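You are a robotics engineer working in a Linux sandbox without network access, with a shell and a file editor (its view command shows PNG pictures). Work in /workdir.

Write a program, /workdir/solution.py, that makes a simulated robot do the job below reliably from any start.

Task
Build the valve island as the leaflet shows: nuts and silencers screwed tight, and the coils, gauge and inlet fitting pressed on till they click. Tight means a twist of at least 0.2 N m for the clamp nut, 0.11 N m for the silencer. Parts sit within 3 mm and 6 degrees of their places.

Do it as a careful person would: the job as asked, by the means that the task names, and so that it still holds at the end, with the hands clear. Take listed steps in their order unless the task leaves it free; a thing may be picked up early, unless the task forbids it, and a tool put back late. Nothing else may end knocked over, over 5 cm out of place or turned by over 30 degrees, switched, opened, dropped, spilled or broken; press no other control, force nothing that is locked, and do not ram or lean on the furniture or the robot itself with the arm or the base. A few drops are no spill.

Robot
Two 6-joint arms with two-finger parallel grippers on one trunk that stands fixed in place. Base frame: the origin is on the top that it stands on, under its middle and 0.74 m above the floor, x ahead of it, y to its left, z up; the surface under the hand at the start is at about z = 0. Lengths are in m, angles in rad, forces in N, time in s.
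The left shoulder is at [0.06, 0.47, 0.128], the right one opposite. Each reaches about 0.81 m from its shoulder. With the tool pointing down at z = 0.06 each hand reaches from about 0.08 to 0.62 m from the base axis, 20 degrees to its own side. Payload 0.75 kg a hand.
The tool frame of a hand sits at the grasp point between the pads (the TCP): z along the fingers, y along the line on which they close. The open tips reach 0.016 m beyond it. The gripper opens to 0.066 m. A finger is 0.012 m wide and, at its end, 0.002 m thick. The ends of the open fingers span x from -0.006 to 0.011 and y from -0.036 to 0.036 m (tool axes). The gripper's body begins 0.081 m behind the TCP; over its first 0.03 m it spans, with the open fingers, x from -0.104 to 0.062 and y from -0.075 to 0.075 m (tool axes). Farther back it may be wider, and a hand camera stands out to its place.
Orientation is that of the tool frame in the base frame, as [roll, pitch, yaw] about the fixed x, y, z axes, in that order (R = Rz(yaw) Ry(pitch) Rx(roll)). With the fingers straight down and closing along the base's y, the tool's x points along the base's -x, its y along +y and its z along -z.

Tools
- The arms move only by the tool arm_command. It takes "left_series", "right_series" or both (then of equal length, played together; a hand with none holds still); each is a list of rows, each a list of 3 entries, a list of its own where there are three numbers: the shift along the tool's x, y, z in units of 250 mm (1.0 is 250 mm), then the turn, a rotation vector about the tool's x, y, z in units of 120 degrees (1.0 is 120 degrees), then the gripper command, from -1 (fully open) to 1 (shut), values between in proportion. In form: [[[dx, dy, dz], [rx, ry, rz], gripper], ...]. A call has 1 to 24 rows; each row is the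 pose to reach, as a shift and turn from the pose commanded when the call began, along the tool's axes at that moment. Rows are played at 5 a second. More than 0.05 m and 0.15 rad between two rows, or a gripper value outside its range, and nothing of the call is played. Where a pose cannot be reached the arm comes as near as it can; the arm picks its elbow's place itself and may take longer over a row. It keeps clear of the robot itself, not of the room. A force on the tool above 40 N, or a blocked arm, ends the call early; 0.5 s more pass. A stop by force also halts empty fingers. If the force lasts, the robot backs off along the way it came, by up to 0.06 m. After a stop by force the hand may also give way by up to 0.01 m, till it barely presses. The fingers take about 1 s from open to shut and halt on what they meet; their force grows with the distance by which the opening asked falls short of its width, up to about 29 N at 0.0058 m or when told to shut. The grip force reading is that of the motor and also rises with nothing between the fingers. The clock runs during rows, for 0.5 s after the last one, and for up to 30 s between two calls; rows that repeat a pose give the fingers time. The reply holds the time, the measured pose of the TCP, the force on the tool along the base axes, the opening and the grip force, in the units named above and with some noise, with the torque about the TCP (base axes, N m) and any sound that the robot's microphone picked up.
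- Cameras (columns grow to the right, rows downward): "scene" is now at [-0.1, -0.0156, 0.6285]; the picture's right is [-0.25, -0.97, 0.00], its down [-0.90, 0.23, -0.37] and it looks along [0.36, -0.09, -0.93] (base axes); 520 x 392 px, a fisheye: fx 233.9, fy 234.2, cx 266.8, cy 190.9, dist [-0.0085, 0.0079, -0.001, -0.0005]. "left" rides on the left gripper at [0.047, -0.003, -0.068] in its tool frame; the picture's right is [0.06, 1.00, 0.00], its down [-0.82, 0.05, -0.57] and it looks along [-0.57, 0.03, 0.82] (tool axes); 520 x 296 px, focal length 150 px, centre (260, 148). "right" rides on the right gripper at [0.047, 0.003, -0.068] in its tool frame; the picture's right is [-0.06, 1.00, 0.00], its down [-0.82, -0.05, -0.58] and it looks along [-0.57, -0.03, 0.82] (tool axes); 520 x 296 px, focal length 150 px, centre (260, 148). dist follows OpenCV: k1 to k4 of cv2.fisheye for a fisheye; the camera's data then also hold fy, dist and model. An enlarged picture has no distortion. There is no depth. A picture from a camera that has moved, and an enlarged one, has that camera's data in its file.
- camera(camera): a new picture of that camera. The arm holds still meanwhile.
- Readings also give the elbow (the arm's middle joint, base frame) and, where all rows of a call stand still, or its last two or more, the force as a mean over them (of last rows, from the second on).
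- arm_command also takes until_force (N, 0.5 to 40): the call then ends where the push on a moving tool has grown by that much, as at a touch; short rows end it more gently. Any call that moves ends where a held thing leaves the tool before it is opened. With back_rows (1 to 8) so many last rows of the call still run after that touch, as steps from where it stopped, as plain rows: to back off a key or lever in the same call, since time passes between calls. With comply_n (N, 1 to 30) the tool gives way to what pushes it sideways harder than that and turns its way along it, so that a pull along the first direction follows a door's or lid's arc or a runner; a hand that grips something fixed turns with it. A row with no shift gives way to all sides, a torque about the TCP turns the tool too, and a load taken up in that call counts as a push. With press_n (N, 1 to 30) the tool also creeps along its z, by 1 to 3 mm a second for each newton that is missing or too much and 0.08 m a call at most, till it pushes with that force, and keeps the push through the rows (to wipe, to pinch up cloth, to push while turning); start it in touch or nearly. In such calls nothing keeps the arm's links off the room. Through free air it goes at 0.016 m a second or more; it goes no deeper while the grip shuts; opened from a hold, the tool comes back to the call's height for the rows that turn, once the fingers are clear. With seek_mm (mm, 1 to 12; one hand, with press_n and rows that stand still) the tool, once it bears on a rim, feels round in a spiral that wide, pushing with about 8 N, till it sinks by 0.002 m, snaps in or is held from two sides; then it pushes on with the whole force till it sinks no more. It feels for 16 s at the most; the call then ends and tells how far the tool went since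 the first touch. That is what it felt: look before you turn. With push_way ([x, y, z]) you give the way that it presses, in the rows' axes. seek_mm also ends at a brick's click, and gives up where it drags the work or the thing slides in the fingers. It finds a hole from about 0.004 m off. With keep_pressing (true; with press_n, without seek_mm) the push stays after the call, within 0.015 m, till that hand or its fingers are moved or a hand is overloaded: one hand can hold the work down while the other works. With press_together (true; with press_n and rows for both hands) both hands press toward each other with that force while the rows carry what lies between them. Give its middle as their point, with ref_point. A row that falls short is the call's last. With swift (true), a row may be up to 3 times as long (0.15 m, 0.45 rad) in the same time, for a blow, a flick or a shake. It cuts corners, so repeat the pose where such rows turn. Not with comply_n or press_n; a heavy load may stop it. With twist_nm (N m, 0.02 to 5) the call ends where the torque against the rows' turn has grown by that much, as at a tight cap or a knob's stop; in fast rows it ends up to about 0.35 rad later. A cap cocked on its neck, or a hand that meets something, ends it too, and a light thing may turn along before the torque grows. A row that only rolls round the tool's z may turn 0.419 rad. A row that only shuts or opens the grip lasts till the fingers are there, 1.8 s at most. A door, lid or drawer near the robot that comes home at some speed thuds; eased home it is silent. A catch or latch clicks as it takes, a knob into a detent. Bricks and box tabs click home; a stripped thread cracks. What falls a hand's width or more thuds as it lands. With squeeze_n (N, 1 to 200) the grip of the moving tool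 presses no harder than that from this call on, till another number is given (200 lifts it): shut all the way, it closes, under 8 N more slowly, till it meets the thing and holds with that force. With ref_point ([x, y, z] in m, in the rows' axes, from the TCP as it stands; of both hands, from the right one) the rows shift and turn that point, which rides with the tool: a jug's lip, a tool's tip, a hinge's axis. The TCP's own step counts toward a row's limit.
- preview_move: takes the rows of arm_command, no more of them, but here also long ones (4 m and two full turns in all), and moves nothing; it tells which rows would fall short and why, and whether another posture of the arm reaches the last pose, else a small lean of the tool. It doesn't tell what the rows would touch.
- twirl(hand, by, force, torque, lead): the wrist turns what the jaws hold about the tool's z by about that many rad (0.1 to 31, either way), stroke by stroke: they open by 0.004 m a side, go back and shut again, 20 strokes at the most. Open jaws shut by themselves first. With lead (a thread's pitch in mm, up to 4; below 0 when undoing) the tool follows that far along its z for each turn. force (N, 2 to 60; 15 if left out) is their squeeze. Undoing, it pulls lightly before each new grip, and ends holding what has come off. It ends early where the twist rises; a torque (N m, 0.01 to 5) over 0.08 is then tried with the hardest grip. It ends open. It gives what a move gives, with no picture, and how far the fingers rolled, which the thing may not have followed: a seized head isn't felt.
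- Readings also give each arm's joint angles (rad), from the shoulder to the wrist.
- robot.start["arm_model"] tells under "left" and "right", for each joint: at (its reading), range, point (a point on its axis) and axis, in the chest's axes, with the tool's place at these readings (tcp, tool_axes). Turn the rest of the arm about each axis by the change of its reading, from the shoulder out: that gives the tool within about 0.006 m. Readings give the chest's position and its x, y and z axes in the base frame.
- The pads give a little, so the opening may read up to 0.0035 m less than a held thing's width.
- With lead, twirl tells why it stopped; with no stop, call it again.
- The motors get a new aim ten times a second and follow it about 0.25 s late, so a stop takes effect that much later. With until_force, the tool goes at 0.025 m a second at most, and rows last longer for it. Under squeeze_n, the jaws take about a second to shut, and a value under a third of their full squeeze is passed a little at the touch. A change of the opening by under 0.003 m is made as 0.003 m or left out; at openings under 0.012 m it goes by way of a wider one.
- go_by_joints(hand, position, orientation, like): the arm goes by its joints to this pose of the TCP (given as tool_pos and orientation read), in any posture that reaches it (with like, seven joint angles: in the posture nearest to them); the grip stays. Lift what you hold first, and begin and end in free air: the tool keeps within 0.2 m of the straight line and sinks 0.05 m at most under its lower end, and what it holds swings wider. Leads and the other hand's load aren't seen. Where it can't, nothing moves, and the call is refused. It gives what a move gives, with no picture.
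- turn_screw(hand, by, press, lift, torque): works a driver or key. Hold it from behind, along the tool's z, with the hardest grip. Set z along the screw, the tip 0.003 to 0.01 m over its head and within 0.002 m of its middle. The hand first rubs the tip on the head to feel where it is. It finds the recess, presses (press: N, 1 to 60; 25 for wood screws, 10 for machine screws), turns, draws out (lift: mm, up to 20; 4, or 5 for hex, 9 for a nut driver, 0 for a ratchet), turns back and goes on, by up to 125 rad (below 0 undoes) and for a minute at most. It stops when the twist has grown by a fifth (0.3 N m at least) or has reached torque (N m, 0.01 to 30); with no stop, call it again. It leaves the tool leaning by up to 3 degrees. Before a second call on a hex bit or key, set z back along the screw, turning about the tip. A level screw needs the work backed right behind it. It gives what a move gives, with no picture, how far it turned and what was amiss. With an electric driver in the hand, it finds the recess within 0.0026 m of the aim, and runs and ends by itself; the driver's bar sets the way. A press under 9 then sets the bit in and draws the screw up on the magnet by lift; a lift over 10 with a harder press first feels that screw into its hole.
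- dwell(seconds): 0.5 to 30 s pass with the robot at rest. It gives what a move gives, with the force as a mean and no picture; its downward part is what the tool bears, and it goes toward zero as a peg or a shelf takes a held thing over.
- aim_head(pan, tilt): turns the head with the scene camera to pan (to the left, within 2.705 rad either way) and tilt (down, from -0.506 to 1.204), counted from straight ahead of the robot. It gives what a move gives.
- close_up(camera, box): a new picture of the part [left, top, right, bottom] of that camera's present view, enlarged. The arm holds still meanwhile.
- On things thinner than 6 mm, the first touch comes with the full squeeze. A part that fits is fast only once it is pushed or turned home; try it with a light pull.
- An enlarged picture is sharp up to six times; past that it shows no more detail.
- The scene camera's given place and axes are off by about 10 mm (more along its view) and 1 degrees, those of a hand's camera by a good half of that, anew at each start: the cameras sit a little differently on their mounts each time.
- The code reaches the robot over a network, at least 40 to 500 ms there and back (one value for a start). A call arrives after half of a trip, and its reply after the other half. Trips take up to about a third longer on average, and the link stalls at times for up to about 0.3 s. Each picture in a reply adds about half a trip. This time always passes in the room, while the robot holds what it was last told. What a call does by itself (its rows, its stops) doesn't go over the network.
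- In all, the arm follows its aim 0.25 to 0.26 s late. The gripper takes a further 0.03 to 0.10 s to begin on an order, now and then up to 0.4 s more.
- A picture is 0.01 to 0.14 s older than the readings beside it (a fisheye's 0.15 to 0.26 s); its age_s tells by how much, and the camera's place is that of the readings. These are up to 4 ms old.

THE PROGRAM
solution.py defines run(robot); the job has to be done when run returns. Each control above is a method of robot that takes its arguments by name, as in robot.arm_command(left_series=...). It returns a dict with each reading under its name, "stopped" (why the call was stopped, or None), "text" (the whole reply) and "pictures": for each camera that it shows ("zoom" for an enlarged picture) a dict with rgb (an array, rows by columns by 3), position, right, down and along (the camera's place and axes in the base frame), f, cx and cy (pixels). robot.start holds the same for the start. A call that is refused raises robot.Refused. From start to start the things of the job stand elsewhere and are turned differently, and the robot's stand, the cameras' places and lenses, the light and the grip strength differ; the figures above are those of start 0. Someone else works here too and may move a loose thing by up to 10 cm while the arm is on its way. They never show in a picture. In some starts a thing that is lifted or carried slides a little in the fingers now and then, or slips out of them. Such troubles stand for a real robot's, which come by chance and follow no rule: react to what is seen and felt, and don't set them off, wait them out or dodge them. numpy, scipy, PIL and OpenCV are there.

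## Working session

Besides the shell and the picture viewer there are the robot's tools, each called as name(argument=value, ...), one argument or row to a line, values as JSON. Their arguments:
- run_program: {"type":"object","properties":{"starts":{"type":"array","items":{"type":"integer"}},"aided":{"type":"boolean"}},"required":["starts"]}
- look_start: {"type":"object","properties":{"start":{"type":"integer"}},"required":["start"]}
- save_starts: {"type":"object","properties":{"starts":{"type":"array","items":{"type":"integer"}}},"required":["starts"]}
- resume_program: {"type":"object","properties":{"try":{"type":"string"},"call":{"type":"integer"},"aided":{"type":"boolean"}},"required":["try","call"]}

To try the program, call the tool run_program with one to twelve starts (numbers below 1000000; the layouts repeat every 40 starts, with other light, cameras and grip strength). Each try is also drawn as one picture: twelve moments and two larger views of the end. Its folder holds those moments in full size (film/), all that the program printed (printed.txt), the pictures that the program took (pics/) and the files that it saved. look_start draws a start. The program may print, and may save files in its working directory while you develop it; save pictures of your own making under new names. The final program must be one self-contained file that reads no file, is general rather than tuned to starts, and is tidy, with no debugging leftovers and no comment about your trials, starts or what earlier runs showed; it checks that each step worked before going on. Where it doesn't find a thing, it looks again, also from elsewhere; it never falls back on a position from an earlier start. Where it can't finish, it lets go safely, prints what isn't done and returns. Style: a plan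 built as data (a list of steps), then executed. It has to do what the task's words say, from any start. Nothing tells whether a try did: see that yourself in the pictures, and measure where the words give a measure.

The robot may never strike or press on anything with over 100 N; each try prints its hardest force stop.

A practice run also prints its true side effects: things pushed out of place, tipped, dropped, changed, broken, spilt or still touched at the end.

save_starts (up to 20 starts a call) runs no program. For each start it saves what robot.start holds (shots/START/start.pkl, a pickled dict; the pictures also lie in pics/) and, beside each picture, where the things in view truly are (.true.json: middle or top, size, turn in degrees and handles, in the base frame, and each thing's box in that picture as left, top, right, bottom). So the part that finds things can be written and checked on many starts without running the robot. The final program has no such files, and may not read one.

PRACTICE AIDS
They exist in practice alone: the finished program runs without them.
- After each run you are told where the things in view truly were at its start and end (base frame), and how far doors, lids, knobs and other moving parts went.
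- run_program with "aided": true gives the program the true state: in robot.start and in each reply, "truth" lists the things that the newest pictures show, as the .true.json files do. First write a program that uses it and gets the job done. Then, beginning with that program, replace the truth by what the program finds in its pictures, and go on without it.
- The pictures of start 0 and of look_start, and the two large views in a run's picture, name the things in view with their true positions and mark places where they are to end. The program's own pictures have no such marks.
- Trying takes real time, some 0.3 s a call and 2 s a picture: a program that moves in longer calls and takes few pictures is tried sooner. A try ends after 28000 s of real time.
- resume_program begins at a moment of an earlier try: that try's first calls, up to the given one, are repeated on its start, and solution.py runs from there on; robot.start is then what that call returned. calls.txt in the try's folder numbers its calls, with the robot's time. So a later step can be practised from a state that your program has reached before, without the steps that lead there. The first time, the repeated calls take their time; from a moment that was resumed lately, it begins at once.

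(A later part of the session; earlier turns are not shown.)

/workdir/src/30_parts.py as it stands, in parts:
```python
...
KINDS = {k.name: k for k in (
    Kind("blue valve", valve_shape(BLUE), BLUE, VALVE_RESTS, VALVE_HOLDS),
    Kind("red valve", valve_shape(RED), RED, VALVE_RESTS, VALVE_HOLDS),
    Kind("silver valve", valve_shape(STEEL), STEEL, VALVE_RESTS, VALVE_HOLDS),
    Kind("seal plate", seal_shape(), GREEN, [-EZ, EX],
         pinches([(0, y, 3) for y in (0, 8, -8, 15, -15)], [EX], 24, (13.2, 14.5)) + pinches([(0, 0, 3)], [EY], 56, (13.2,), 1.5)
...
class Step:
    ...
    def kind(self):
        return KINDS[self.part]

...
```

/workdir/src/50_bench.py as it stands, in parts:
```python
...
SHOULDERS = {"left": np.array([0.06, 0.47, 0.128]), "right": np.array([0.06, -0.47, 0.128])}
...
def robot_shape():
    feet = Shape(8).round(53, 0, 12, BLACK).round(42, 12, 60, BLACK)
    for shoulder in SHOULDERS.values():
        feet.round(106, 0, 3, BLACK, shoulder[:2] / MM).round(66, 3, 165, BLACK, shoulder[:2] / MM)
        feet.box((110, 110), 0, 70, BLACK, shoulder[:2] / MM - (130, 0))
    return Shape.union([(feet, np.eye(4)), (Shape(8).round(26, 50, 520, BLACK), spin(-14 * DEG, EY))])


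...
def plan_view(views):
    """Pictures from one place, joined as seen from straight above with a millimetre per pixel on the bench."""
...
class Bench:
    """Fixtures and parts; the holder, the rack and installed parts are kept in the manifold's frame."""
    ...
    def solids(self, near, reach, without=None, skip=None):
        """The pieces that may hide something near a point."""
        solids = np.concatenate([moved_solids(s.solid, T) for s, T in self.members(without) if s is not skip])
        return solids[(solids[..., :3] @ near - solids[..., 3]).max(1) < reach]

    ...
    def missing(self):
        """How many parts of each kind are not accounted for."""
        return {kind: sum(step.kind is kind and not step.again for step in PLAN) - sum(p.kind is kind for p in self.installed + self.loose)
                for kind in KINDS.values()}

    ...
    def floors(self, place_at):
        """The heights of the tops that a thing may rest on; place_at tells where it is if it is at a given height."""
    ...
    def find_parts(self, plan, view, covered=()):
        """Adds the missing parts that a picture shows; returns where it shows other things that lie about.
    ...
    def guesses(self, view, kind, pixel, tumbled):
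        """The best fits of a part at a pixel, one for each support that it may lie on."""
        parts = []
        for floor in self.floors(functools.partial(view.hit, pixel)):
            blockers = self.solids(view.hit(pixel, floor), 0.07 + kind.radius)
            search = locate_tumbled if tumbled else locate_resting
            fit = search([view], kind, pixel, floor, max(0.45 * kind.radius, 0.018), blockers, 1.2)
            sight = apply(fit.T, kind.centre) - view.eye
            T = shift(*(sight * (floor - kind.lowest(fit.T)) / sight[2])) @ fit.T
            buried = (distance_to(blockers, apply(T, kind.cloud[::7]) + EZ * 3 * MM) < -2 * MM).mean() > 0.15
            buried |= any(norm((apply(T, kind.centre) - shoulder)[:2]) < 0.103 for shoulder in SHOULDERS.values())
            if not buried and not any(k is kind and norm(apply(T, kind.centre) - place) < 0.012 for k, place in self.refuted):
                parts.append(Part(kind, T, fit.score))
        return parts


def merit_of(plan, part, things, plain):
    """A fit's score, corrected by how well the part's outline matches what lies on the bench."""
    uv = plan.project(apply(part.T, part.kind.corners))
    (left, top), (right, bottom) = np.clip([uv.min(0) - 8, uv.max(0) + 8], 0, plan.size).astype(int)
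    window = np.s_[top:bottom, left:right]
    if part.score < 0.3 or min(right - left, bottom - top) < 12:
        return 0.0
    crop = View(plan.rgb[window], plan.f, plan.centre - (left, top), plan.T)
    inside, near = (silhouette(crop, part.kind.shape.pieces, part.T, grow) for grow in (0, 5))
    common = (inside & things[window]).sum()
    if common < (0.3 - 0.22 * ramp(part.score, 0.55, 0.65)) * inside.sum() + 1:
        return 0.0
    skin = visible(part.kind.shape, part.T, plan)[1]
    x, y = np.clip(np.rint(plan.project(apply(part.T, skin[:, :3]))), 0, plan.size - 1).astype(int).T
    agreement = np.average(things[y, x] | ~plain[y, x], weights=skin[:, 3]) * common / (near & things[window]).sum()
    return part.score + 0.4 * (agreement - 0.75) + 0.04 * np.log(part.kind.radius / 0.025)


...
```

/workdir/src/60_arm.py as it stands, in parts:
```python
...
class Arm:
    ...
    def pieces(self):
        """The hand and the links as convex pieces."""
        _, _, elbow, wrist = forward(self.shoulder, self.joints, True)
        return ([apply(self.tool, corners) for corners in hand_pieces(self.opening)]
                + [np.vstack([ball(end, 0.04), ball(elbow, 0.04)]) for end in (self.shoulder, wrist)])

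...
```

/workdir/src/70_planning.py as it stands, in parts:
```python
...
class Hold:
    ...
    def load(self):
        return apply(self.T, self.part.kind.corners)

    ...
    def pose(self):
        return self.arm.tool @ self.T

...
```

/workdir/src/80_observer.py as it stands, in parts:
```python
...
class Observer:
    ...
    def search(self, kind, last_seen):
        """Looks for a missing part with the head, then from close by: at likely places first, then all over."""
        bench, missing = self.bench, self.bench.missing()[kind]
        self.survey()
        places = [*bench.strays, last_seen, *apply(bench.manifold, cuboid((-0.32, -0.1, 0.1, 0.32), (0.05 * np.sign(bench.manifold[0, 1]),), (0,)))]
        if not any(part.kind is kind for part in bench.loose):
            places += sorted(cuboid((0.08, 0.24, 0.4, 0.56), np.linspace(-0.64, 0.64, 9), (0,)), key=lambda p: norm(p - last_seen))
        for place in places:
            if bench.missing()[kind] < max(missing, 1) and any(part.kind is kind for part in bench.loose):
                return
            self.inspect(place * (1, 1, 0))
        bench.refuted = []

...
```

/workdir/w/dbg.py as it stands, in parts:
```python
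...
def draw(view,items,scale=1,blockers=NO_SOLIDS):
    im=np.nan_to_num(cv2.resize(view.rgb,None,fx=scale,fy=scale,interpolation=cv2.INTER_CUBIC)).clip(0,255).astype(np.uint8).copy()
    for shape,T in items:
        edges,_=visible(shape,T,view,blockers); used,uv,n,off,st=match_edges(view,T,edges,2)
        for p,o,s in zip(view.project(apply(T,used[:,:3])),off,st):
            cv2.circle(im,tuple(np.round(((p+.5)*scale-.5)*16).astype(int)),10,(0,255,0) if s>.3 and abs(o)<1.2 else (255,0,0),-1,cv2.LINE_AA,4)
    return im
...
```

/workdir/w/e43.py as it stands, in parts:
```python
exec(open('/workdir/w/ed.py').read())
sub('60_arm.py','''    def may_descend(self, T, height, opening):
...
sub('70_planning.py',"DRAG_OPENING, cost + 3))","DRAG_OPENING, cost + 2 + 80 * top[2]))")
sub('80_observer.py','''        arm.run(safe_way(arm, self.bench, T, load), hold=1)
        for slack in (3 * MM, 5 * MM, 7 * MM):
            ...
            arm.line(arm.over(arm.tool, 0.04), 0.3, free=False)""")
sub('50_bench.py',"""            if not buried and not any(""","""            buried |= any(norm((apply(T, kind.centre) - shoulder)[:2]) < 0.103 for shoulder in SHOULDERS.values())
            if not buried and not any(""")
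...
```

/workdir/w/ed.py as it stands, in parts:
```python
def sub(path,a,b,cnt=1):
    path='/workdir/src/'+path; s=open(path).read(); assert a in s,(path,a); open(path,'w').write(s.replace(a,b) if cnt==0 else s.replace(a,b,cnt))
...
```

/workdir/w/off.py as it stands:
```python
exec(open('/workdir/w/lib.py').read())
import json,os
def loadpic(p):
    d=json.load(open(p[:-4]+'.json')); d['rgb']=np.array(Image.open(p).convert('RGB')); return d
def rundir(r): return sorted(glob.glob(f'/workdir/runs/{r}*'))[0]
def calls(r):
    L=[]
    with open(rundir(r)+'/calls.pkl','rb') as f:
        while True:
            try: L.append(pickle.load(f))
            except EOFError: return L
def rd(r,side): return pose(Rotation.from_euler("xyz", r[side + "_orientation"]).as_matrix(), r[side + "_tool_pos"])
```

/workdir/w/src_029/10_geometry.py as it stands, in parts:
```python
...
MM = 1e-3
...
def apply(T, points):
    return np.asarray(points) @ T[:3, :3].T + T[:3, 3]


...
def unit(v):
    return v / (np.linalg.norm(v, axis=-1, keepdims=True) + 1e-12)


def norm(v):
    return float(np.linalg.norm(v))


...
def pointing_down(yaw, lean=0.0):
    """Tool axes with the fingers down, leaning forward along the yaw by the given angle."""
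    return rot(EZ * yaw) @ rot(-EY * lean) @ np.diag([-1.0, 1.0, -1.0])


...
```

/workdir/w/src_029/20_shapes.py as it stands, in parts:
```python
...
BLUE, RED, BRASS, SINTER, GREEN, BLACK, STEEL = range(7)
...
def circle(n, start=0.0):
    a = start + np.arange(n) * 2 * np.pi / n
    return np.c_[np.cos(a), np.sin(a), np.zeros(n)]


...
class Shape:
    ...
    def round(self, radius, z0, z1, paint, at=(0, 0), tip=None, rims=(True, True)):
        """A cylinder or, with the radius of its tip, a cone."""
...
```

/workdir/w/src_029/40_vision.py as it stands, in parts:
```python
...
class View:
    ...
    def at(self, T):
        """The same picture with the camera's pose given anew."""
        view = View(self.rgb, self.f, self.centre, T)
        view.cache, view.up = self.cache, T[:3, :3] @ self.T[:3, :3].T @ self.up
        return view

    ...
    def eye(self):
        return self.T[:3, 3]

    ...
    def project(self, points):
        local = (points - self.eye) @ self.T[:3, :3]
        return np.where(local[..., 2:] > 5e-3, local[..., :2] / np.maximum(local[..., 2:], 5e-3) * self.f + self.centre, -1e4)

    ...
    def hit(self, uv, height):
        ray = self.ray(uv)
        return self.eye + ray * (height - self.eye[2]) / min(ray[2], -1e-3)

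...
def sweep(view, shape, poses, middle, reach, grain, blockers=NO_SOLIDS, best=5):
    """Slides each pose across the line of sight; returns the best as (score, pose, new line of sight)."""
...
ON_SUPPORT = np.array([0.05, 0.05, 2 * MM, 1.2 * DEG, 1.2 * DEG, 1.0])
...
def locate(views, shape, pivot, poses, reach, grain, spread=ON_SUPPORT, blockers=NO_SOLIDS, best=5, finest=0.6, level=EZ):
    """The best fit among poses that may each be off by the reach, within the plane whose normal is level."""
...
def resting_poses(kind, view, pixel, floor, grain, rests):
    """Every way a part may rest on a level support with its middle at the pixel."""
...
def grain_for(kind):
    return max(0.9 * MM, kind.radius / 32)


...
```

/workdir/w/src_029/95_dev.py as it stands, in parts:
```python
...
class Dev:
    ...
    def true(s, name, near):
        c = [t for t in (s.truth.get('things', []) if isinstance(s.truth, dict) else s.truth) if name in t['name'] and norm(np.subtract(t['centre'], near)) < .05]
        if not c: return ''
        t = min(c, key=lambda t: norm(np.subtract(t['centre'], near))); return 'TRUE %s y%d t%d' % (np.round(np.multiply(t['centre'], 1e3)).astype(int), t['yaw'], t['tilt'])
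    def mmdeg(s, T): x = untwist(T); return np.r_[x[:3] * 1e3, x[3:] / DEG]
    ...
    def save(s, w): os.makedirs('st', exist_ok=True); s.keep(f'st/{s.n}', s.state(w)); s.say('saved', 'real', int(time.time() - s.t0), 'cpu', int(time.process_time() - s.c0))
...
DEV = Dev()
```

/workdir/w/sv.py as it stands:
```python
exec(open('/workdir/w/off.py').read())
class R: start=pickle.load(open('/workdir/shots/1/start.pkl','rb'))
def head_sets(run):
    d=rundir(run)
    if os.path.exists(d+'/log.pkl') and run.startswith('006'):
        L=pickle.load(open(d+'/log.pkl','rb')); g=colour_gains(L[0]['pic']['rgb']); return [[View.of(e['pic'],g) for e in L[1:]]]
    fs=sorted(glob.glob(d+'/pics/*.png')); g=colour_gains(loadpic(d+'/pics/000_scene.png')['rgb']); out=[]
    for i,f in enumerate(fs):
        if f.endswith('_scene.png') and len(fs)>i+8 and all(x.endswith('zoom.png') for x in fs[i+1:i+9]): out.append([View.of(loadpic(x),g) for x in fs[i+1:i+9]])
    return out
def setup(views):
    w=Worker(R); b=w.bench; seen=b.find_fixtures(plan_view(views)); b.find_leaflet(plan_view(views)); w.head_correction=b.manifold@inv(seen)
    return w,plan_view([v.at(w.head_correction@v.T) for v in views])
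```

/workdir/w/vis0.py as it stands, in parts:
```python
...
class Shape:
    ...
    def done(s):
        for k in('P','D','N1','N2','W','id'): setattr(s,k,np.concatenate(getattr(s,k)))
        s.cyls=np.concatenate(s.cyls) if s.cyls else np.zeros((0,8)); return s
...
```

View /workdir/w/c2.png

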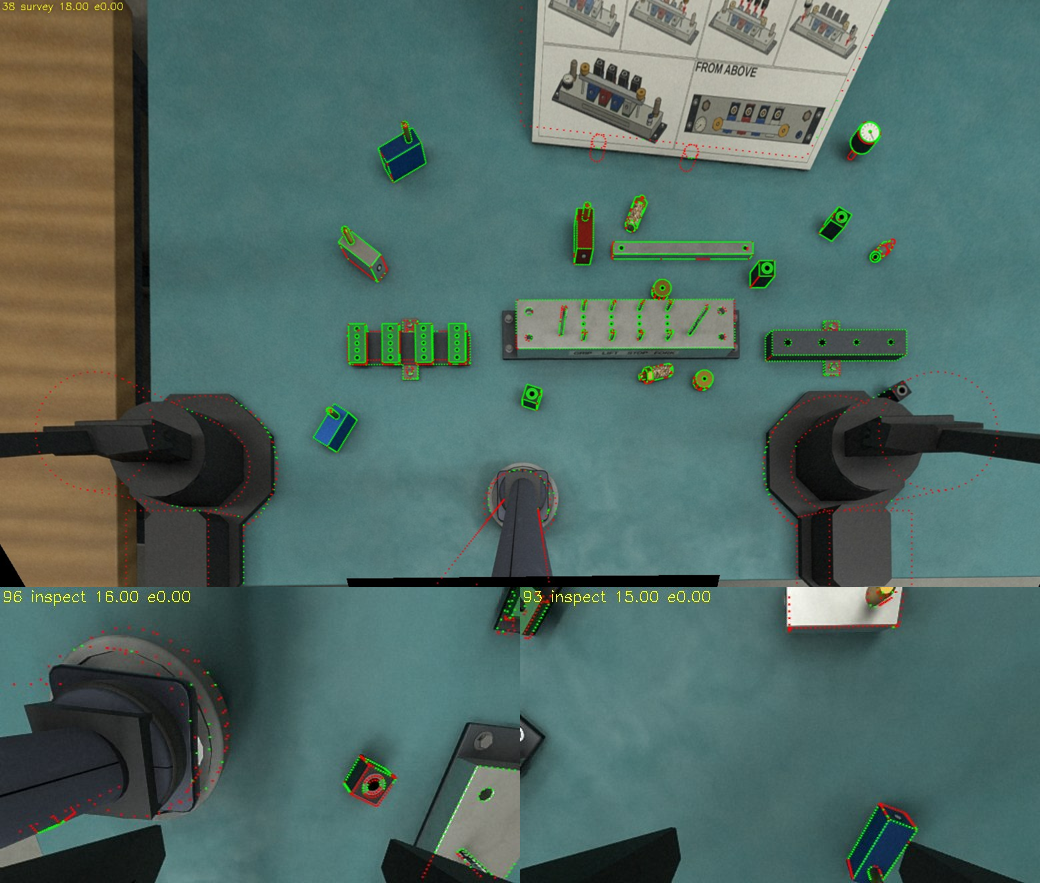

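```bash
cd /workdir; cat > w/base.py <<'E'
exec(open('/workdir/w/sv.py').read())
def ld(p):
    r=R(); r.start=dict(R.start); return DEV.load(r,p)
d='/workdir/runs/033_start37'; w=ld(d+'/st/38.pkl'); sets=head_sets('033_start37'); print(len(sets))
plan=plan_view([v.at(w.head_correction@v.T) for v in sets[0]]); im=(np.nan_to_num(plan.rgb)*1.8).clip(0,255).astype(np.uint8); out=[]
for side,x0 in (('left',40),('right',1120)):
    c=cv2.resize(im[540:860,x0:x0+400],None,fx=1.5,fy=1.5,interpolation=cv2.INTER_CUBIC)
    for r,z,col in eval(sys.argv[1]):
        uv=(plan.project(circle(60)*r*MM+np.r_[SHOULDERS[side][:2],z*MM])-(x0,540))*1.5
        for p in uv: cv2.circle(c,tuple(map(int,p)),1,col,-1)
    out.append(c)
Image.fromarray(np.hstack(out)).save('/workdir/w/c2.png')
E
export OMP_NUM_THREADS=1; python3 w/base.py "[(64,20,(255,0,0)),(64,70,(0,255,0)),(45,128,(255,255,0))]"
```

```text
3
```

View /workdir/w/c2.png

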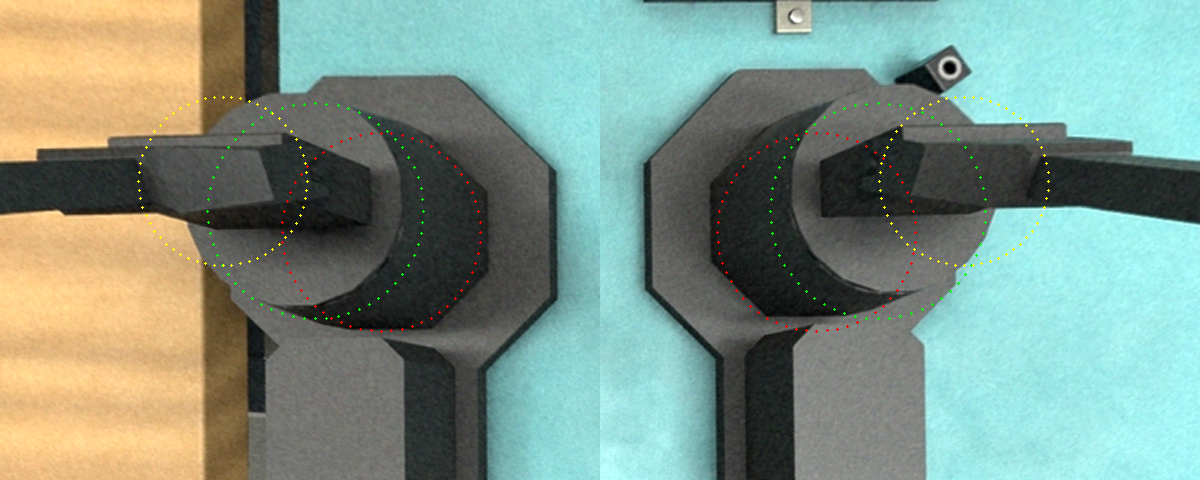

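```bash
cd /workdir; cat > w/e44.py <<'E'
exec(open('/workdir/w/ed.py').read())
sub('50_bench.py',""".round(66, 3, 165, BLACK, shoulder[:2] / MM)
""",""".round(65, 3, 86, BLACK, shoulder[:2] / MM)
        feet.round(38, 86, 165, BLACK, shoulder[:2] / MM)
""")
sub('50_bench.py',"""            buried |= any(norm((apply(T, kind.centre) - shoulder)[:2]) < 0.103 for shoulder in SHOULDERS.values())
            if not buried and not any(k is kind and norm(apply(T, kind.centre) - place) < 0.012 for k, place in self.refuted):
""","""            middle = apply(T, kind.centre)
            if not (buried or on_robot(middle) or any(k is kind and norm(middle - place) < 0.012 for k, place in self.refuted)):
""")
sub('50_bench.py','''def merit_of(''','''def on_robot(point):
    """Whether what seems to lie at a point must be a piece of the robot's feet or trunk."""
    return np.hypot(max(point[0], 0), point[1]) < 0.07 or any(norm((point - s)[:2]) < 0.103 for s in SHOULDERS.values())


def merit_of(''')
sub('80_observer.py',"""        if not any(part.kind is kind for part in bench.loose):
""","""        places += [shoulder + 0.16 * unit((shoulder - self.head_eye) * (1, 1, 0)) for shoulder in SHOULDERS.values()]
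        if not any(part.kind is kind for part in bench.loose):
""")
E
python3 w/e44.py; ls w/*.py | tr '\n' ' '; grep -l "find_parts\|survey(" w/*.py | tr '\n' ' '
```

```text
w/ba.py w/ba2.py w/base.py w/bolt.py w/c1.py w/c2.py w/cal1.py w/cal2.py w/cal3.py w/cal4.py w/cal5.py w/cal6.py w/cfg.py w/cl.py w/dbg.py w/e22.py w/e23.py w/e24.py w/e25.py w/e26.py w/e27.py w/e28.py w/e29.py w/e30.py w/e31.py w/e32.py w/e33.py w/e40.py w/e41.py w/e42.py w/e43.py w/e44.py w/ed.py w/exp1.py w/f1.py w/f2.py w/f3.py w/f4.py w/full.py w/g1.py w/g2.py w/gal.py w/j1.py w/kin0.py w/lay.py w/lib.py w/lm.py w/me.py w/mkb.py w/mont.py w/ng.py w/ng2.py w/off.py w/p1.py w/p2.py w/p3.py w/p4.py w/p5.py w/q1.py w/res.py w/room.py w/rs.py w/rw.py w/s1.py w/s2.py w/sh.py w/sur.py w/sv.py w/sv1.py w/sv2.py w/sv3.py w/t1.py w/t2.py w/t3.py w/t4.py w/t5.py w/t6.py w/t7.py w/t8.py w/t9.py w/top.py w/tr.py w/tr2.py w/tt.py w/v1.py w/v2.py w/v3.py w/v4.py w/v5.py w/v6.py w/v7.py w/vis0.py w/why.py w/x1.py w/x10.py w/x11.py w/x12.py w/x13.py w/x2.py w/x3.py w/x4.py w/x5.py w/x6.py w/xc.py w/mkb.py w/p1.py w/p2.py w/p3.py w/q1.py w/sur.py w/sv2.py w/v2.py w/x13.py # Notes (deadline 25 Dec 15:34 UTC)
```

```bash
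cd /workdir; cat w/sv2.py; ls runs | tr '\n' ' ' | cut -c1-2500
```

```text
exec(open('/workdir/w/sv.py').read())
ims=[]
for run in sys.argv[1:]:
    w,plan=setup(head_sets(run)[0]); b=w.bench; t=time.time(); st=b.find_parts(plan,plan)
    print(run,len(b.loose),'t %.1f'%(time.time()-t),[(p.kind.name,round(float(p.score),2),int(np.degrees(np.arccos(np.clip(p.T[2,2],-1,1))))) for p in b.loose if p.score<.68 or p.kind.shape.rolls],'missing',[k.name for k,n in b.missing().items() if n>0],'strays',np.round(st,3).tolist())
    im=draw(plan,[(p.kind.shape,p.T) for p in b.loose])
    for s in st: cv2.circle(im,tuple(plan.project(s+EZ*.01).astype(int).tolist()),18,(255,0,255),2)
    ims.append(cv2.resize(im[130:800,50:1510],None,fx=.68,fy=.68,interpolation=cv2.INTER_AREA))
sheet(ims,2)
003_start1 004_start1 005_start1 006_start15 006_start29 006_start34 006_start7 007_start15 008_start1 009_start1 010_start1 011_start1 012_start1 013_start1 014_start1 015_start1 016_start1 017_start1 018_start1 019_start1 020_start1 021_start0 021_start2 021_start22 021_start29 021_start3 021_start7 022_start40 022_start42 022_start43 022_start47 022_start55 022_start62 022_start69 022_start74 023_start42 024_start42 025_start42 025_start55 026_start10 026_start11 026_start12 026_start13 026_start14 026_start16 026_start17 026_start4 026_start5 026_start6 026_start8 026_start9 027_start11 027_start16 027_start6 028_start11 029_start18 029_start19 029_start20 029_start21 029_start23 029_start24 029_start25 029_start26 029_start27 029_start28 029_start30 029_start31 030_start21 030_start24 030_start25 030_start27 030_start28 030_start30 031_start21 031_start27 031_start64 031_start65 032_start18 032_start27 032_start35 032_start37 032_start39 032_start67 033_start35 033_start37 033_start67 033_start75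 999 
```

```bash
cd /workdir; cat > w/sv4.py <<'E'
exec(open('/workdir/w/sv.py').read())
DEV.echo=False; os.chdir('/tmp')
for run in sys.argv[1:]:
    S=head_sets(run)
    if not S: print(run,'no set'); continue
    w,plan=setup(S[0]); b=w.bench; t=time.time()
    for a in w.arms:
        a.read=pose(pointing_down(0), a.shoulder + (0.22, 0, 0.21))
    st=b.find_parts(plan,plan,[p for a in w.arms for p in a.pieces()])
    s=int(run.split('start')[1])%40; tr={}
    for f in glob.glob(f'/workdir/shots/{s}/pics/*.true.json'):
        d=json.load(open(f)); d=d.get('things',d) if isinstance(d,dict) else d
        for x in d: tr[(x['name'],*x['centre'])]=x
    lost=[(x['name'],x['centre']) for x in tr.values() if any(k in x['name'] for k in KINDS) and not any(p.kind.name in x['name'] and norm((p.middle-x['centre'])[:2])<.03 for p in b.loose)]
    print(run,len(b.loose),'t %.0f'%(time.time()-t),[(p.kind.name,round(float(p.score),2),np.round(p.middle*1e3).astype(int).tolist()) for p in b.loose if p.score<.58],'missing',[k.name for k,n in b.missing().items() if n>0],'strays',len(st),'LOST' if lost else '',lost or '',flush=True)
E
export OMP_NUM_THREADS=1 OPENBLAS_NUM_THREADS=1; cd runs
python3 ../w/sv4.py 033_start37 033_start35 032_start39 032_start18 029_start19 029_start20 029_start21 029_start23 029_start24 029_start25 029_start26 029_start27 029_start28 029_start30 029_start31 022_start74 022_start55 022_start69 > /tmp/a.txt 2>&1 &
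python3 ../w/sv4.py 026_start10 026_start11 026_start12 026_start13 026_start14 026_start16 026_start17 026_start4 026_start5 026_start6 026_start8 026_start9 022_start40 022_start42 022_start43 022_start47 022_start62 020_start1 > /tmp/b.txt 2>&1; wait; cat /tmp/a.txt /tmp/b.txt | cut -c1-220
```

```text
033_start37 19 t 16 [('inlet fitting', 0.54, [395, -526, 6])] missing [] strays 4 LOST [('solenoid coil', [0.155, -0.555, 0.013])]
033_start35 19 t 12 [] missing [] strays 0  
032_start39 19 t 14 [('silencer', 0.57, [513, -148, 9]), ('silencer', 0.47, [474, -295, 10])] missing [] strays 3  
032_start18 19 t 13 [] missing [] strays 1  
029_start19 19 t 13 [('silencer', 0.57, [313, 121, 9]), ('inlet fitting', 0.58, [45, -266, 6])] missing [] strays 3  
029_start20 19 t 9 [('silencer', 0.56, [419, -362, 10])] missing [] strays 0  
029_start21 19 t 16 [] missing [] strays 0  
029_start23 19 t 14 [] missing [] strays 1  
029_start24 19 t 14 [('inlet fitting', 0.57, [351, -420, 7])] missing [] strays 4 LOST [('solenoid coil', [0.306, -0.521, 0.013]), ('solenoid coil', [0.237, -0.182, 0.013]), ('solenoid coil', [0.408, -0.281, 0.013]), ('s
029_start25 19 t 11 [] missing [] strays 2  
029_start26 19 t 14 [] missing [] strays 0  
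029_start27 19 t 15 [] missing [] strays 0  
029_start28 19 t 11 [] missing [] strays 0  
029_start30 19 t 15 [] missing [] strays 3  
029_start31 19 t 17 [('silencer', 0.58, [378, -362, 10])] missing [] strays 0  
022_start74 19 t 14 [('inlet fitting', 0.52, [129, -320, 7])] missing [] strays 1 LOST [('clamp bar', [0.329, 0.014, 0.005]), ('silencer', [0.396, -0.326, 0.009])]
022_start55 19 t 19 [('clamp nut', 0.5, [66, -101, 8]), ('clamp nut', 0.49, [38, -173, 8])] missing [] strays 2  
022_start69 19 t 16 [] missing [] strays 5  
026_start10 18 t 15 [] missing ['inlet fitting'] strays 1  
026_start11 18 t 11 [] missing ['silencer'] strays 1 LOST [('silencer', [0.218, -0.547, 0.009])]
026_start12 19 t 12 [('silencer', 0.55, [443, -107, 8]), ('inlet fitting', 0.55, [361, -174, 7])] missing [] strays 0  
026_start13 19 t 14 [('inlet fitting', 0.56, [403, -459, 7]), ('silencer', 0.54, [574, -385, 10])] missing [] strays 2  
026_start14 19 t 14 [] missing [] strays 0  
026_start16 19 t 18 [('silencer', 0.54, [374, -435, 8]), ('inlet fitting', 0.56, [323, -263, 7])] missing [] strays 0  
026_start17 19 t 15 [] missing [] strays 0  
026_start4 19 t 11 [('inlet fitting', 0.55, [320, -240, 6])] missing [] strays 2 LOST [('silencer', [0.21, -0.301, 0.009])]
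026_start5 19 t 12 [] missing [] strays 1 LOST [('clamp bar', [0.495, -0.03, 0.005])]
026_start6 19 t 12 [] missing [] strays 0  
026_start8 19 t 15 [] missing [] strays 1 LOST [('solenoid coil', [0.457, -0.432, 0.013])]
026_start9 19 t 16 [('inlet fitting', 0.56, [443, -508, 7])] missing [] strays 0  
022_start40 19 t 18 [] missing [] strays 2  
022_start42 19 t 17 [('silencer', 0.54, [402, -35, 10])] missing [] strays 0  
022_start43 19 t 11 [('inlet fitting', 0.54, [155, -321, 7])] missing [] strays 0  
022_start47 19 t 10 [] missing [] strays 1  
022_start62 19 t 10 [('silencer', 0.51, [447, -22, 10])] missing [] strays 1  
Traceback (most recent call last):
  File "/workdir/runs/../w/sv4.py", line 4, in <module>
    S=head_sets(run)
  File "<string>", line 7, in head_sets
  File "<string>", line 4, in loadpic
FileNotFoundError: [Errno 2] No such file or directory: '/workdir/runs/020_start1/pics/000_scene.json'
```

```bash
cd /workdir; cat >> w/sv4.py <<'E'
    if lost: print('   ',[(p.kind.name,round(float(p.score),2),np.round(p.middle*1e3).astype(int).tolist()) for p in b.loose if any(p.kind.name in x[0] for x in lost)], 'true',[(x['name'],x['centre']) for x in tr.values() if any(x['name']==y[0] for y in lost)])
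E
export OMP_NUM_THREADS=1 OPENBLAS_NUM_THREADS=1; cd runs
python3 ../w/sv4.py 033_start37 029_start24 022_start74 > /tmp/a.txt 2>&1 &
python3 ../w/sv4.py 026_start4 026_start5 026_start8 > /tmp/b.txt 2>&1; wait; cat /tmp/a.txt /tmp/b.txt | grep '^  ' | cut -c1-900
```

```text
    [('coil', 0.87, [355, -341, 13]), ('coil', 0.85, [177, -1, 13]), ('coil', 0.84, [428, -449, 13]), ('coil', 0.73, [177, -534, 13])] true [('solenoid coil', [0.153, -0.015, 0.013]), ('solenoid coil', [0.155, -0.555, 0.013]), ('solenoid coil', [0.334, -0.359, 0.013]), ('solenoid coil', [0.409, -0.469, 0.013])]
    [('coil', 0.88, [206, -181, 13]), ('coil', 0.88, [372, -281, 13]), ('coil', 0.87, [130, -129, 13]), ('coil', 0.83, [265, -511, 13]), ('silencer', 0.63, [410, -391, 9]), ('silencer', 0.62, [344, -181, 10])] true [('solenoid coil', [0.306, -0.521, 0.013]), ('solenoid coil', [0.237, -0.182, 0.013]), ('solenoid coil', [0.16, -0.131, 0.013]), ('solenoid coil', [0.408, -0.281, 0.013]), ('silencer', [0.378, -0.181, 0.009])]
    [('clamp bar', 0.84, [308, -8, 9]), ('silencer', 0.65, [139, -209, 10]), ('silencer', 0.64, [369, -342, 10])] true [('clamp bar', [0.329, 0.014, 0.005]), ('silencer', [0.396, -0.326, 0.009])]
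    [('silencer', 0.71, [411, -331, 9]), ('silencer', 0.62, [193, -276, 10])] true [('silencer', [0.21, -0.301, 0.009])]
    [('clamp bar', 0.75, [430, 0, 75])] true [('clamp bar', [0.495, -0.03, 0.005])]
    [('coil', 0.88, [347, -315, 13]), ('coil', 0.86, [206, -481, 13]), ('coil', 0.85, [431, -446, 13]), ('coil', 0.85, [340, -493, 13])] true [('solenoid coil', [0.365, -0.3, 0.013]), ('solenoid coil', [0.367, -0.484, 0.013]), ('solenoid coil', [0.23, -0.476, 0.013]), ('solenoid coil', [0.457, -0.432, 0.013])]
```

```bash
cd /workdir; grep -E "survey|clamp bar" runs/026_start5/log.txt | head -8 | cut -c1-200; cat >> w/sv4.py <<'E'
    if len(sys.argv)==2:
        im=draw(plan,[(p.kind.shape,p.T) for p in b.loose]+[(b.leaflet,np.eye(4))]); Image.fromarray(im[150:600,400:1200]).save('/workdir/w/c2.png')
E
export OMP_NUM_THREADS=1 OPENBLAS_NUM_THREADS=1; python3 w/sv4.py 026_start5 | cut -c1-200
```

```text
[39 106s] survey [] missing [] strays []
[461 867s] STEP 10 clamp bar
[461 867s] hop clamp bar right cost 2.93 legs 1 slant 30.0 checked 4 [489.52 -30.04   2.84  -2.47  -0.04  80.18] -> [285.3  147.49  70.08   0.     0.    89.76]
[468 881s] part clamp bar 0.96 [ 2.76 -4.33 -5.91] low -3.25
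[469 881s] hop clamp bar right cost 3.83 legs 1 slant 30.0 checked 8 [492.14 -34.23   0.18  -0.01   0.13  82.11] -> [285.3  147.49  70.08   0.     0.    89.76]
[505 942s] seated clamp bar 0.83 [   0.05   -0.21   31.29    0.94   -1.06 -179.8 ] [0.82 0.82 0.81 0.77 0.77 0.61 0.83]
[505 942s] RESULT clamp bar [-0.01 -0.15 31.29 -0.67 -0.6   0.19] TRUE [286 150  75] y-90 t0
[505 942s] SETBACK the clamp bar does not sit at its place
026_start5 19 t 10 [] missing [] strays 1 LOST [('clamp bar', [0.495, -0.03, 0.005])]
    [('clamp bar', 0.75, [430, 0, 75])] true [('clamp bar', [0.495, -0.03, 0.005])]
```

View /workdir/w/c2.png

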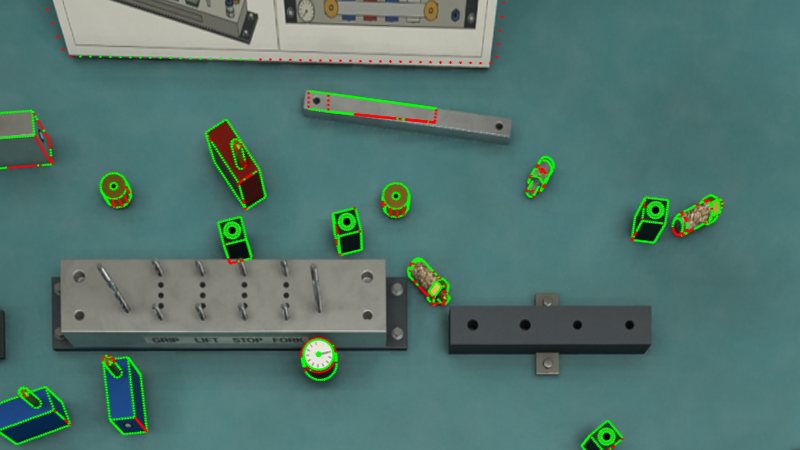

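```bash
cd /workdir; cat > w/sv5.py <<'E'
exec(open('/workdir/w/sv.py').read())
DEV.echo=False; os.chdir('/tmp'); run,name=sys.argv[1:3]
w,plan=setup(head_sets(run)[0]); b=w.bench
G=Bench.guesses
def g(self,view,kind,pixel,tumbled):
    r=G(self,view,kind,pixel,tumbled)
    if kind.name==name: print('  guess',tumbled,np.round(view.hit(pixel,0)*1e3),[(round(p.score,2),DEV.mmdeg(p.T).round().tolist()) for p in r])
    return r
Bench.guesses=g; M=merit_of; done=set()
def merit_of(*a):
    r=M(*a)
    if a[1].kind.name==name and (id(a[1]),round(r,2)) not in done: done.add((id(a[1]),round(r,2))); print('    merit',np.round(a[1].middle*1e3),round(r,2))
    return r
b.find_parts(plan,plan)
E
export OMP_NUM_THREADS=1 OPENBLAS_NUM_THREADS=1; python3 w/sv5.py 026_start5 "clamp bar" | cut -c1-200; sed -n '/^def locate(/,/^def read_dial/p' src/40_vision.py
```

```text
  guess False [496. -27.   0.] []
  guess False [483. 374.   0.] [(np.float64(0.16), [523.0, 319.0, 0.0, -0.0, 0.0, 134.0])]
    merit [523. 319.   5.] 0.0
  guess False [ 69. 737.   0.] [(np.float64(0.19), [100.0, 692.0, 0.0, 0.0, 0.0, 95.0])]
    merit [100. 692.   5.] 0.0
  guess True [496. -28.   0.] [(np.float64(0.75), [426.0, 1.0, 72.0, -6.0, 46.0, -28.0])]
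  guess True [ 69. 737.   0.] [(np.float64(0.29), [68.0, 579.0, 85.0, -84.0, 19.0, -122.0])]
    merit [430.   0.  75.] 0.84
    merit [ 73. 579.  87.] 0.0
def locate(views, shape, pivot, poses, reach, grain, spread=ON_SUPPORT, blockers=NO_SOLIDS, best=5, finest=0.6, level=EZ):
    """The best fit among poses that may each be off by the reach, within the plane whose normal is level."""
    middle = np.mean([apply(T, pivot) for T in poses], 0)
    fits, eye = [Fit(poses[0], 0.0)], views[0].eye
    for _, T, ray in sweep(views[0], shape, poses, middle, reach, grain, blockers, best):
        was = apply(T, pivot)
        ray = swing(unit(middle - eye), unit(ray)) @ (was - eye)
        move = eye + ray * ((was - eye) @ level) / (ray @ level + 1e-9) - was
        if norm(move) < 4 * reach + 0.01:
            reaches = np.geomspace(3 * grain / MM, finest, 4)
            fits.append(refine(views[-1:], shape, shift(*move) @ T, reaches, spread, blockers, pivot))
    if shape.rolls and len(fits) > 1:
        T = max(fits, key=lambda fit: fit.score).T
        fits += [refine(views[-1:], shape, T @ spin(k * 15 * DEG), reaches[1:], spread, blockers, pivot) for k in (-1, 1, 2)]
    return max(fits, key=lambda fit: fit.score)


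def resting_poses(kind, view, pixel, floor, grain, rests):
    """Every way a part may rest on a level support with its middle at the pixel."""
    poses = []
    for down in rests:
        upright = abs(down[2]) > 0.999
        period = 2 * np.pi / (kind.turns if upright else 1 + kind.flips)
        count = max(1, int(np.ceil(period * kind.radius / (4.5 * grain))))
        height = apply(kind.resting(down, 0, (0, 0, floor)), kind.centre)[2]
        spot = view.hit(pixel, height) * (1, 1, 0) + EZ * floor
        poses += [kind.resting(down, period * k / count, spot) for k in range(count)]
    return poses


def grain_for(kind):
    return max(0.9 * MM, kind.radius / 32)


def locate_resting(views, kind, pixel, floor, reach, blockers, finest=0.6):
    """The best fit of a part near the pixel; the way it usually rests is preferred a little."""
    grain, fits = grain_for(kind), []
    for rests, handicap in ((kind.rests[:1], 0.0), (kind.rests[1:], 0.05)):
        poses = resting_poses(kind, views[0], pixel, floor, grain, rests)
        fits.append(locate(views, kind.shape, kind.centre, poses, reach, grain, ON_SUPPORT, blockers, 3, finest))
        fits[-1].score -= handicap
        if fits[0].score > 0.85:
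            break
    return max(fits, key=lambda fit: fit.score)


def locate_tumbled(views, kind, pixel, floor, reach, blockers, finest=0.6):
    """The best fit of a part that may lean on something in any way."""
    k = np.arange(200 if kind.shape.rolls else 160) + 0.5
    z, around = 1 - 2 * k / len(k), k * np.pi * (3 - np.sqrt(5))
    directions = np.c_[np.sqrt(1 - z * z) * np.cos(around), np.sqrt(1 - z * z) * np.sin(around), z]
    if kind.shape.rolls:
        axes = [swing(EZ, direction) for direction in directions]
    else:
        sector = (around % (2 * np.pi) < 2 * np.pi / kind.turns + 0.2) & ((z < 0.1) | (not kind.flips))
        axes = [rot(EZ * yaw) @ swing(down, -EZ) for down in directions[sector] for yaw in np.arange(20) * 18 * DEG]
    poses = []
    for R in axes:
        height = floor - ((kind.corners - kind.centre) @ R[2]).min()
        poses.append(pose(R, views[0].hit(pixel, height) - R @ kind.centre))
    fit = locate(views, kind.shape, kind.centre, poses, reach, 1.3 * grain_for(kind), LEANING, blockers, 10, finest)
    fit.score -= 0.05
    return fit


def search_island(view, shape, expected, blockers):
    """Finds the manifold in a wide picture although the camera's pose may be off by some degrees."""
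    small, steps, found = view.halved(), 16, []
    maps = np.pad(small.edge_maps(), ((0, 0), (steps, steps), (steps, steps)))
    windows = np.lib.stride_tricks.sliding_window_view(maps, (2 * steps + 1,) * 2, (1, 2))
    for rise, yaw in itertools.product(np.linspace(-0.02, 0.02, 5), np.linspace(-4.5, 4.5, 7) * DEG):
        T = shift(z=rise) @ expected @ spin(yaw)
        uv, normal, _, shown = trace(small, T, visible(shape, T, view, blockers, most=350)[0])
        if shown.any():
            way = np.rint(np.arctan2(normal[shown, 1], normal[shown, 0]) * 8 / np.pi).astype(int) % 8
            x, y = np.rint(uv[shown]).astype(int).T
            scores = windows[way, y, x].sum(0) / (len(x) + 20)
            offset = np.array(np.unravel_index(scores.argmax(), scores.shape))[::-1] - steps
            turn = swing(unit(small.ray(uv[shown].mean(0))), unit(small.ray(uv[shown].mean(0) + offset)))
            found.append((scores.max(), shift(*view.eye) @ pose(turn) @ shift(*-view.eye) @ T))

    def best(starts, reaches):
        return max((refine([view], shape, T, reaches, LOOSE, blockers, np.zeros(3)) for T in starts), key=lambda fit: fit.edges)

    fit = best([expected] + [T for _, T in sorted(found, key=lambda item: -item[0])[:4]], (10, 7, 4.5, 3, 2, 1.3))
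    for slides in (np.linspace(-0.024, 0.024, 9), np.linspace(-0.006, 0.006, 5)):
        fit = best([fit.T @ shift(x) for x in slides], (3.5, 3, 2.2, 1.6, 1.2, 1))
    return fit


def read_dial(view, kind, T):
```

```bash
cd /workdir; cat >> w/sv5.py <<'E'
kind=KINDS[name]; pixel=plan.project(np.array([.496,-.027,0])); bl=b.solids(plan.hit(pixel,0),.07+kind.radius,next(p for p in b.loose if p.kind is kind))
for rests in (kind.rests[:1],kind.rests[1:]):
    poses=resting_poses(kind,plan,pixel,0,grain_for(kind),rests); print(len(poses))
    mid=np.mean([apply(T,kind.centre) for T in poses],0)
    for sc,T,ray in sweep(plan,kind.shape,poses,mid,.047,grain_for(kind),bl,8): print('   sweep',round(sc,2),DEV.mmdeg(T)[3:].round(),np.round(plan.hit(plan.project(plan.eye+ray),.005)*1e3))
    f=locate([plan],kind.shape,kind.centre,poses,.047,grain_for(kind),ON_SUPPORT,bl,3,1.2); print(f.score,DEV.mmdeg(f.T))
E
export OMP_NUM_THREADS=1 OPENBLAS_NUM_THREADS=1; python3 w/sv5.py 026_start5 "clamp bar" | tail -20| cut -c1-200; sed -n '/^def sweep(/,/^def locate(/p' src/40_vision.py; grep -n "^ON_SUPPORT\|^LEANING" src/*.py
```

```text
23
   sweep 0.61 [ 0.  0. 78.] [487. -27.   5.]
   sweep 0.59 [ 0.  0. 86.] [562.  -3.   5.]
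   sweep 0.55 [ 0.  0. 94.] [557.  -7.   5.]
   sweep 0.52 [  0.   0. 102.] [557. -10.   5.]
   sweep 0.37 [ 0.  0. 70.] [562.  -7.   5.]
   sweep 0.33 [ 0.  0. 55.] [528.   3.   5.]
   sweep 0.31 [ 0.  0. 63.] [523.  23.   5.]
   sweep 0.31 [  0.   0. 125.] [562.  -3.   5.]
0.8770111481822693 [555.    -5.21  -0.13   1.77   2.13  87.99]
23
   sweep 0.63 [-74. -61.  61.] [487. -20.   5.]
   sweep 0.58 [-71. -66.  66.] [562.   0.   5.]
   sweep 0.56 [-67. -72.  72.] [547.   3.   5.]
   sweep 0.53 [-63. -78.  78.] [557.  -7.   5.]
   sweep 0.36 [-77. -55.  55.] [562.  -7.   5.]
   sweep 0.34 [-82. -43.  43.] [533.   7.   5.]
   sweep 0.34 [-59. -83.  83.] [562. -10.   5.]
   sweep 0.32 [-54. -89.  89.] [553. -17.   5.]
0.6060606036003997 [489.16 -25.37   8.81 -72.7  -63.01  63.5 ]
def sweep(view, shape, poses, middle, reach, grain, blockers=NO_SOLIDS, best=5):
    """Slides each pose across the line of sight; returns the best as (score, pose, new line of sight)."""
    radius = max(np.linalg.norm(apply(poses[0], shape.edge[:, :3]) - middle, axis=1).max(), 0.01)
    steps = int(np.ceil(reach / grain))
    half = int(1.15 * radius / grain) + 4
    small = view.facing(middle, grain, half + steps)
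    maps = np.concatenate([small.edge_maps(), small.paints]).astype(np.float32)
    windows = np.lib.stride_tricks.sliding_window_view(maps, (2 * steps + 1,) * 2, (1, 2))
    found = []
    for T in poses:
        edges, skin = visible(shape, T, view, blockers, most=130)
        if len(edges) < 10 or not len(skin):
            continue
        uv, normal, border, _ = trace(small, T, edges)
        way = np.rint(np.arctan2(normal[:, 1], normal[:, 0]) * 8 / np.pi) % 8
        layers = np.r_[way, 8 + skin[:, 4], 8 + edges[border, 10]].astype(int)
        pixels = np.vstack([uv, small.project(apply(T, skin[:, :3])), (uv + 2.5 * normal)[border]])
        x, y = np.clip(np.rint(pixels - steps), 0, 2 * half).astype(int).T
        weights = np.concatenate([k * w / (w.sum() + 1e-9) for k, w in ((0.6, edges[:, 9]), (0.4, skin[:, 3]), (-0.15, edges[border, 9]))])
        scores = np.tensordot(weights.astype(np.float32), windows[layers, y, x], 1)
        row, column = np.unravel_index(scores.argmax(), scores.shape)
        found.append((scores.max(), T, small.ray((column + half, row + half))))
    return sorted(found, key=lambda item: -item[0])[:best]


ON_SUPPORT = np.array([0.05, 0.05, 2 * MM, 1.2 * DEG, 1.2 * DEG, 1.0])
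LEANING = np.array([0.05, 0.05, 4 * MM, 12 * DEG, 12 * DEG, 1.0])


def locate(views, shape, pivot, poses, reach, grain, spread=ON_SUPPORT, blockers=NO_SOLIDS, best=5, finest=0.6, level=EZ):
src/40_vision.py:282:ON_SUPPORT = np.array([0.05, 0.05, 2 * MM, 1.2 * DEG, 1.2 * DEG, 1.0])
src/40_vision.py:283:LEANING = np.array([0.05, 0.05, 4 * MM, 12 * DEG, 12 * DEG, 1.0])
```

```bash
cd /workdir; cat > w/e45.py <<'E'
exec(open('/workdir/w/ed.py').read())
sub('50_bench.py',"""        for floor in self.floors(functools.partial(view.hit, pixel)):
""","""        for floor, reach in itertools.product(self.floors(functools.partial(view.hit, pixel)), {0.019, max(0.45 * kind.radius, 0.019)}):
""")
sub('50_bench.py',"fit = search([view], kind, pixel, floor, max(0.45 * kind.radius, 0.018), blockers, 1.2)","fit = search([view], kind, pixel, floor, reach, blockers, 1.2)")
E
python3 w/e45.py; export OMP_NUM_THREADS=1 OPENBLAS_NUM_THREADS=1; python3 w/sv4.py 026_start5 026_start10 | cut -c1-200; python3 -c "
exec(open('/workdir/w/lib.py').read()); print({k:round(v.radius,4) for k,v in KINDS.items()})"; ./b.sh
```

```text
026_start5 19 t 11 [] missing [] strays 0  
026_start10 18 t 14 [] missing ['inlet fitting'] strays 1  
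{'blue valve': np.float64(0.041), 'red valve': np.float64(0.041), 'silver valve': np.float64(0.041), 'seal plate': np.float64(0.0305), 'clamp bar': np.float64(0.1041), 'clamp nut': np.float64(0.0148), 'coil': np.float64(0.0198), 'silencer': np.float64(0.0248), 'gauge': np.float64(0.0231), 'inlet fitting': np.float64(0.0181)}
2908 solution.py
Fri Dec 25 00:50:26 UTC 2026
```

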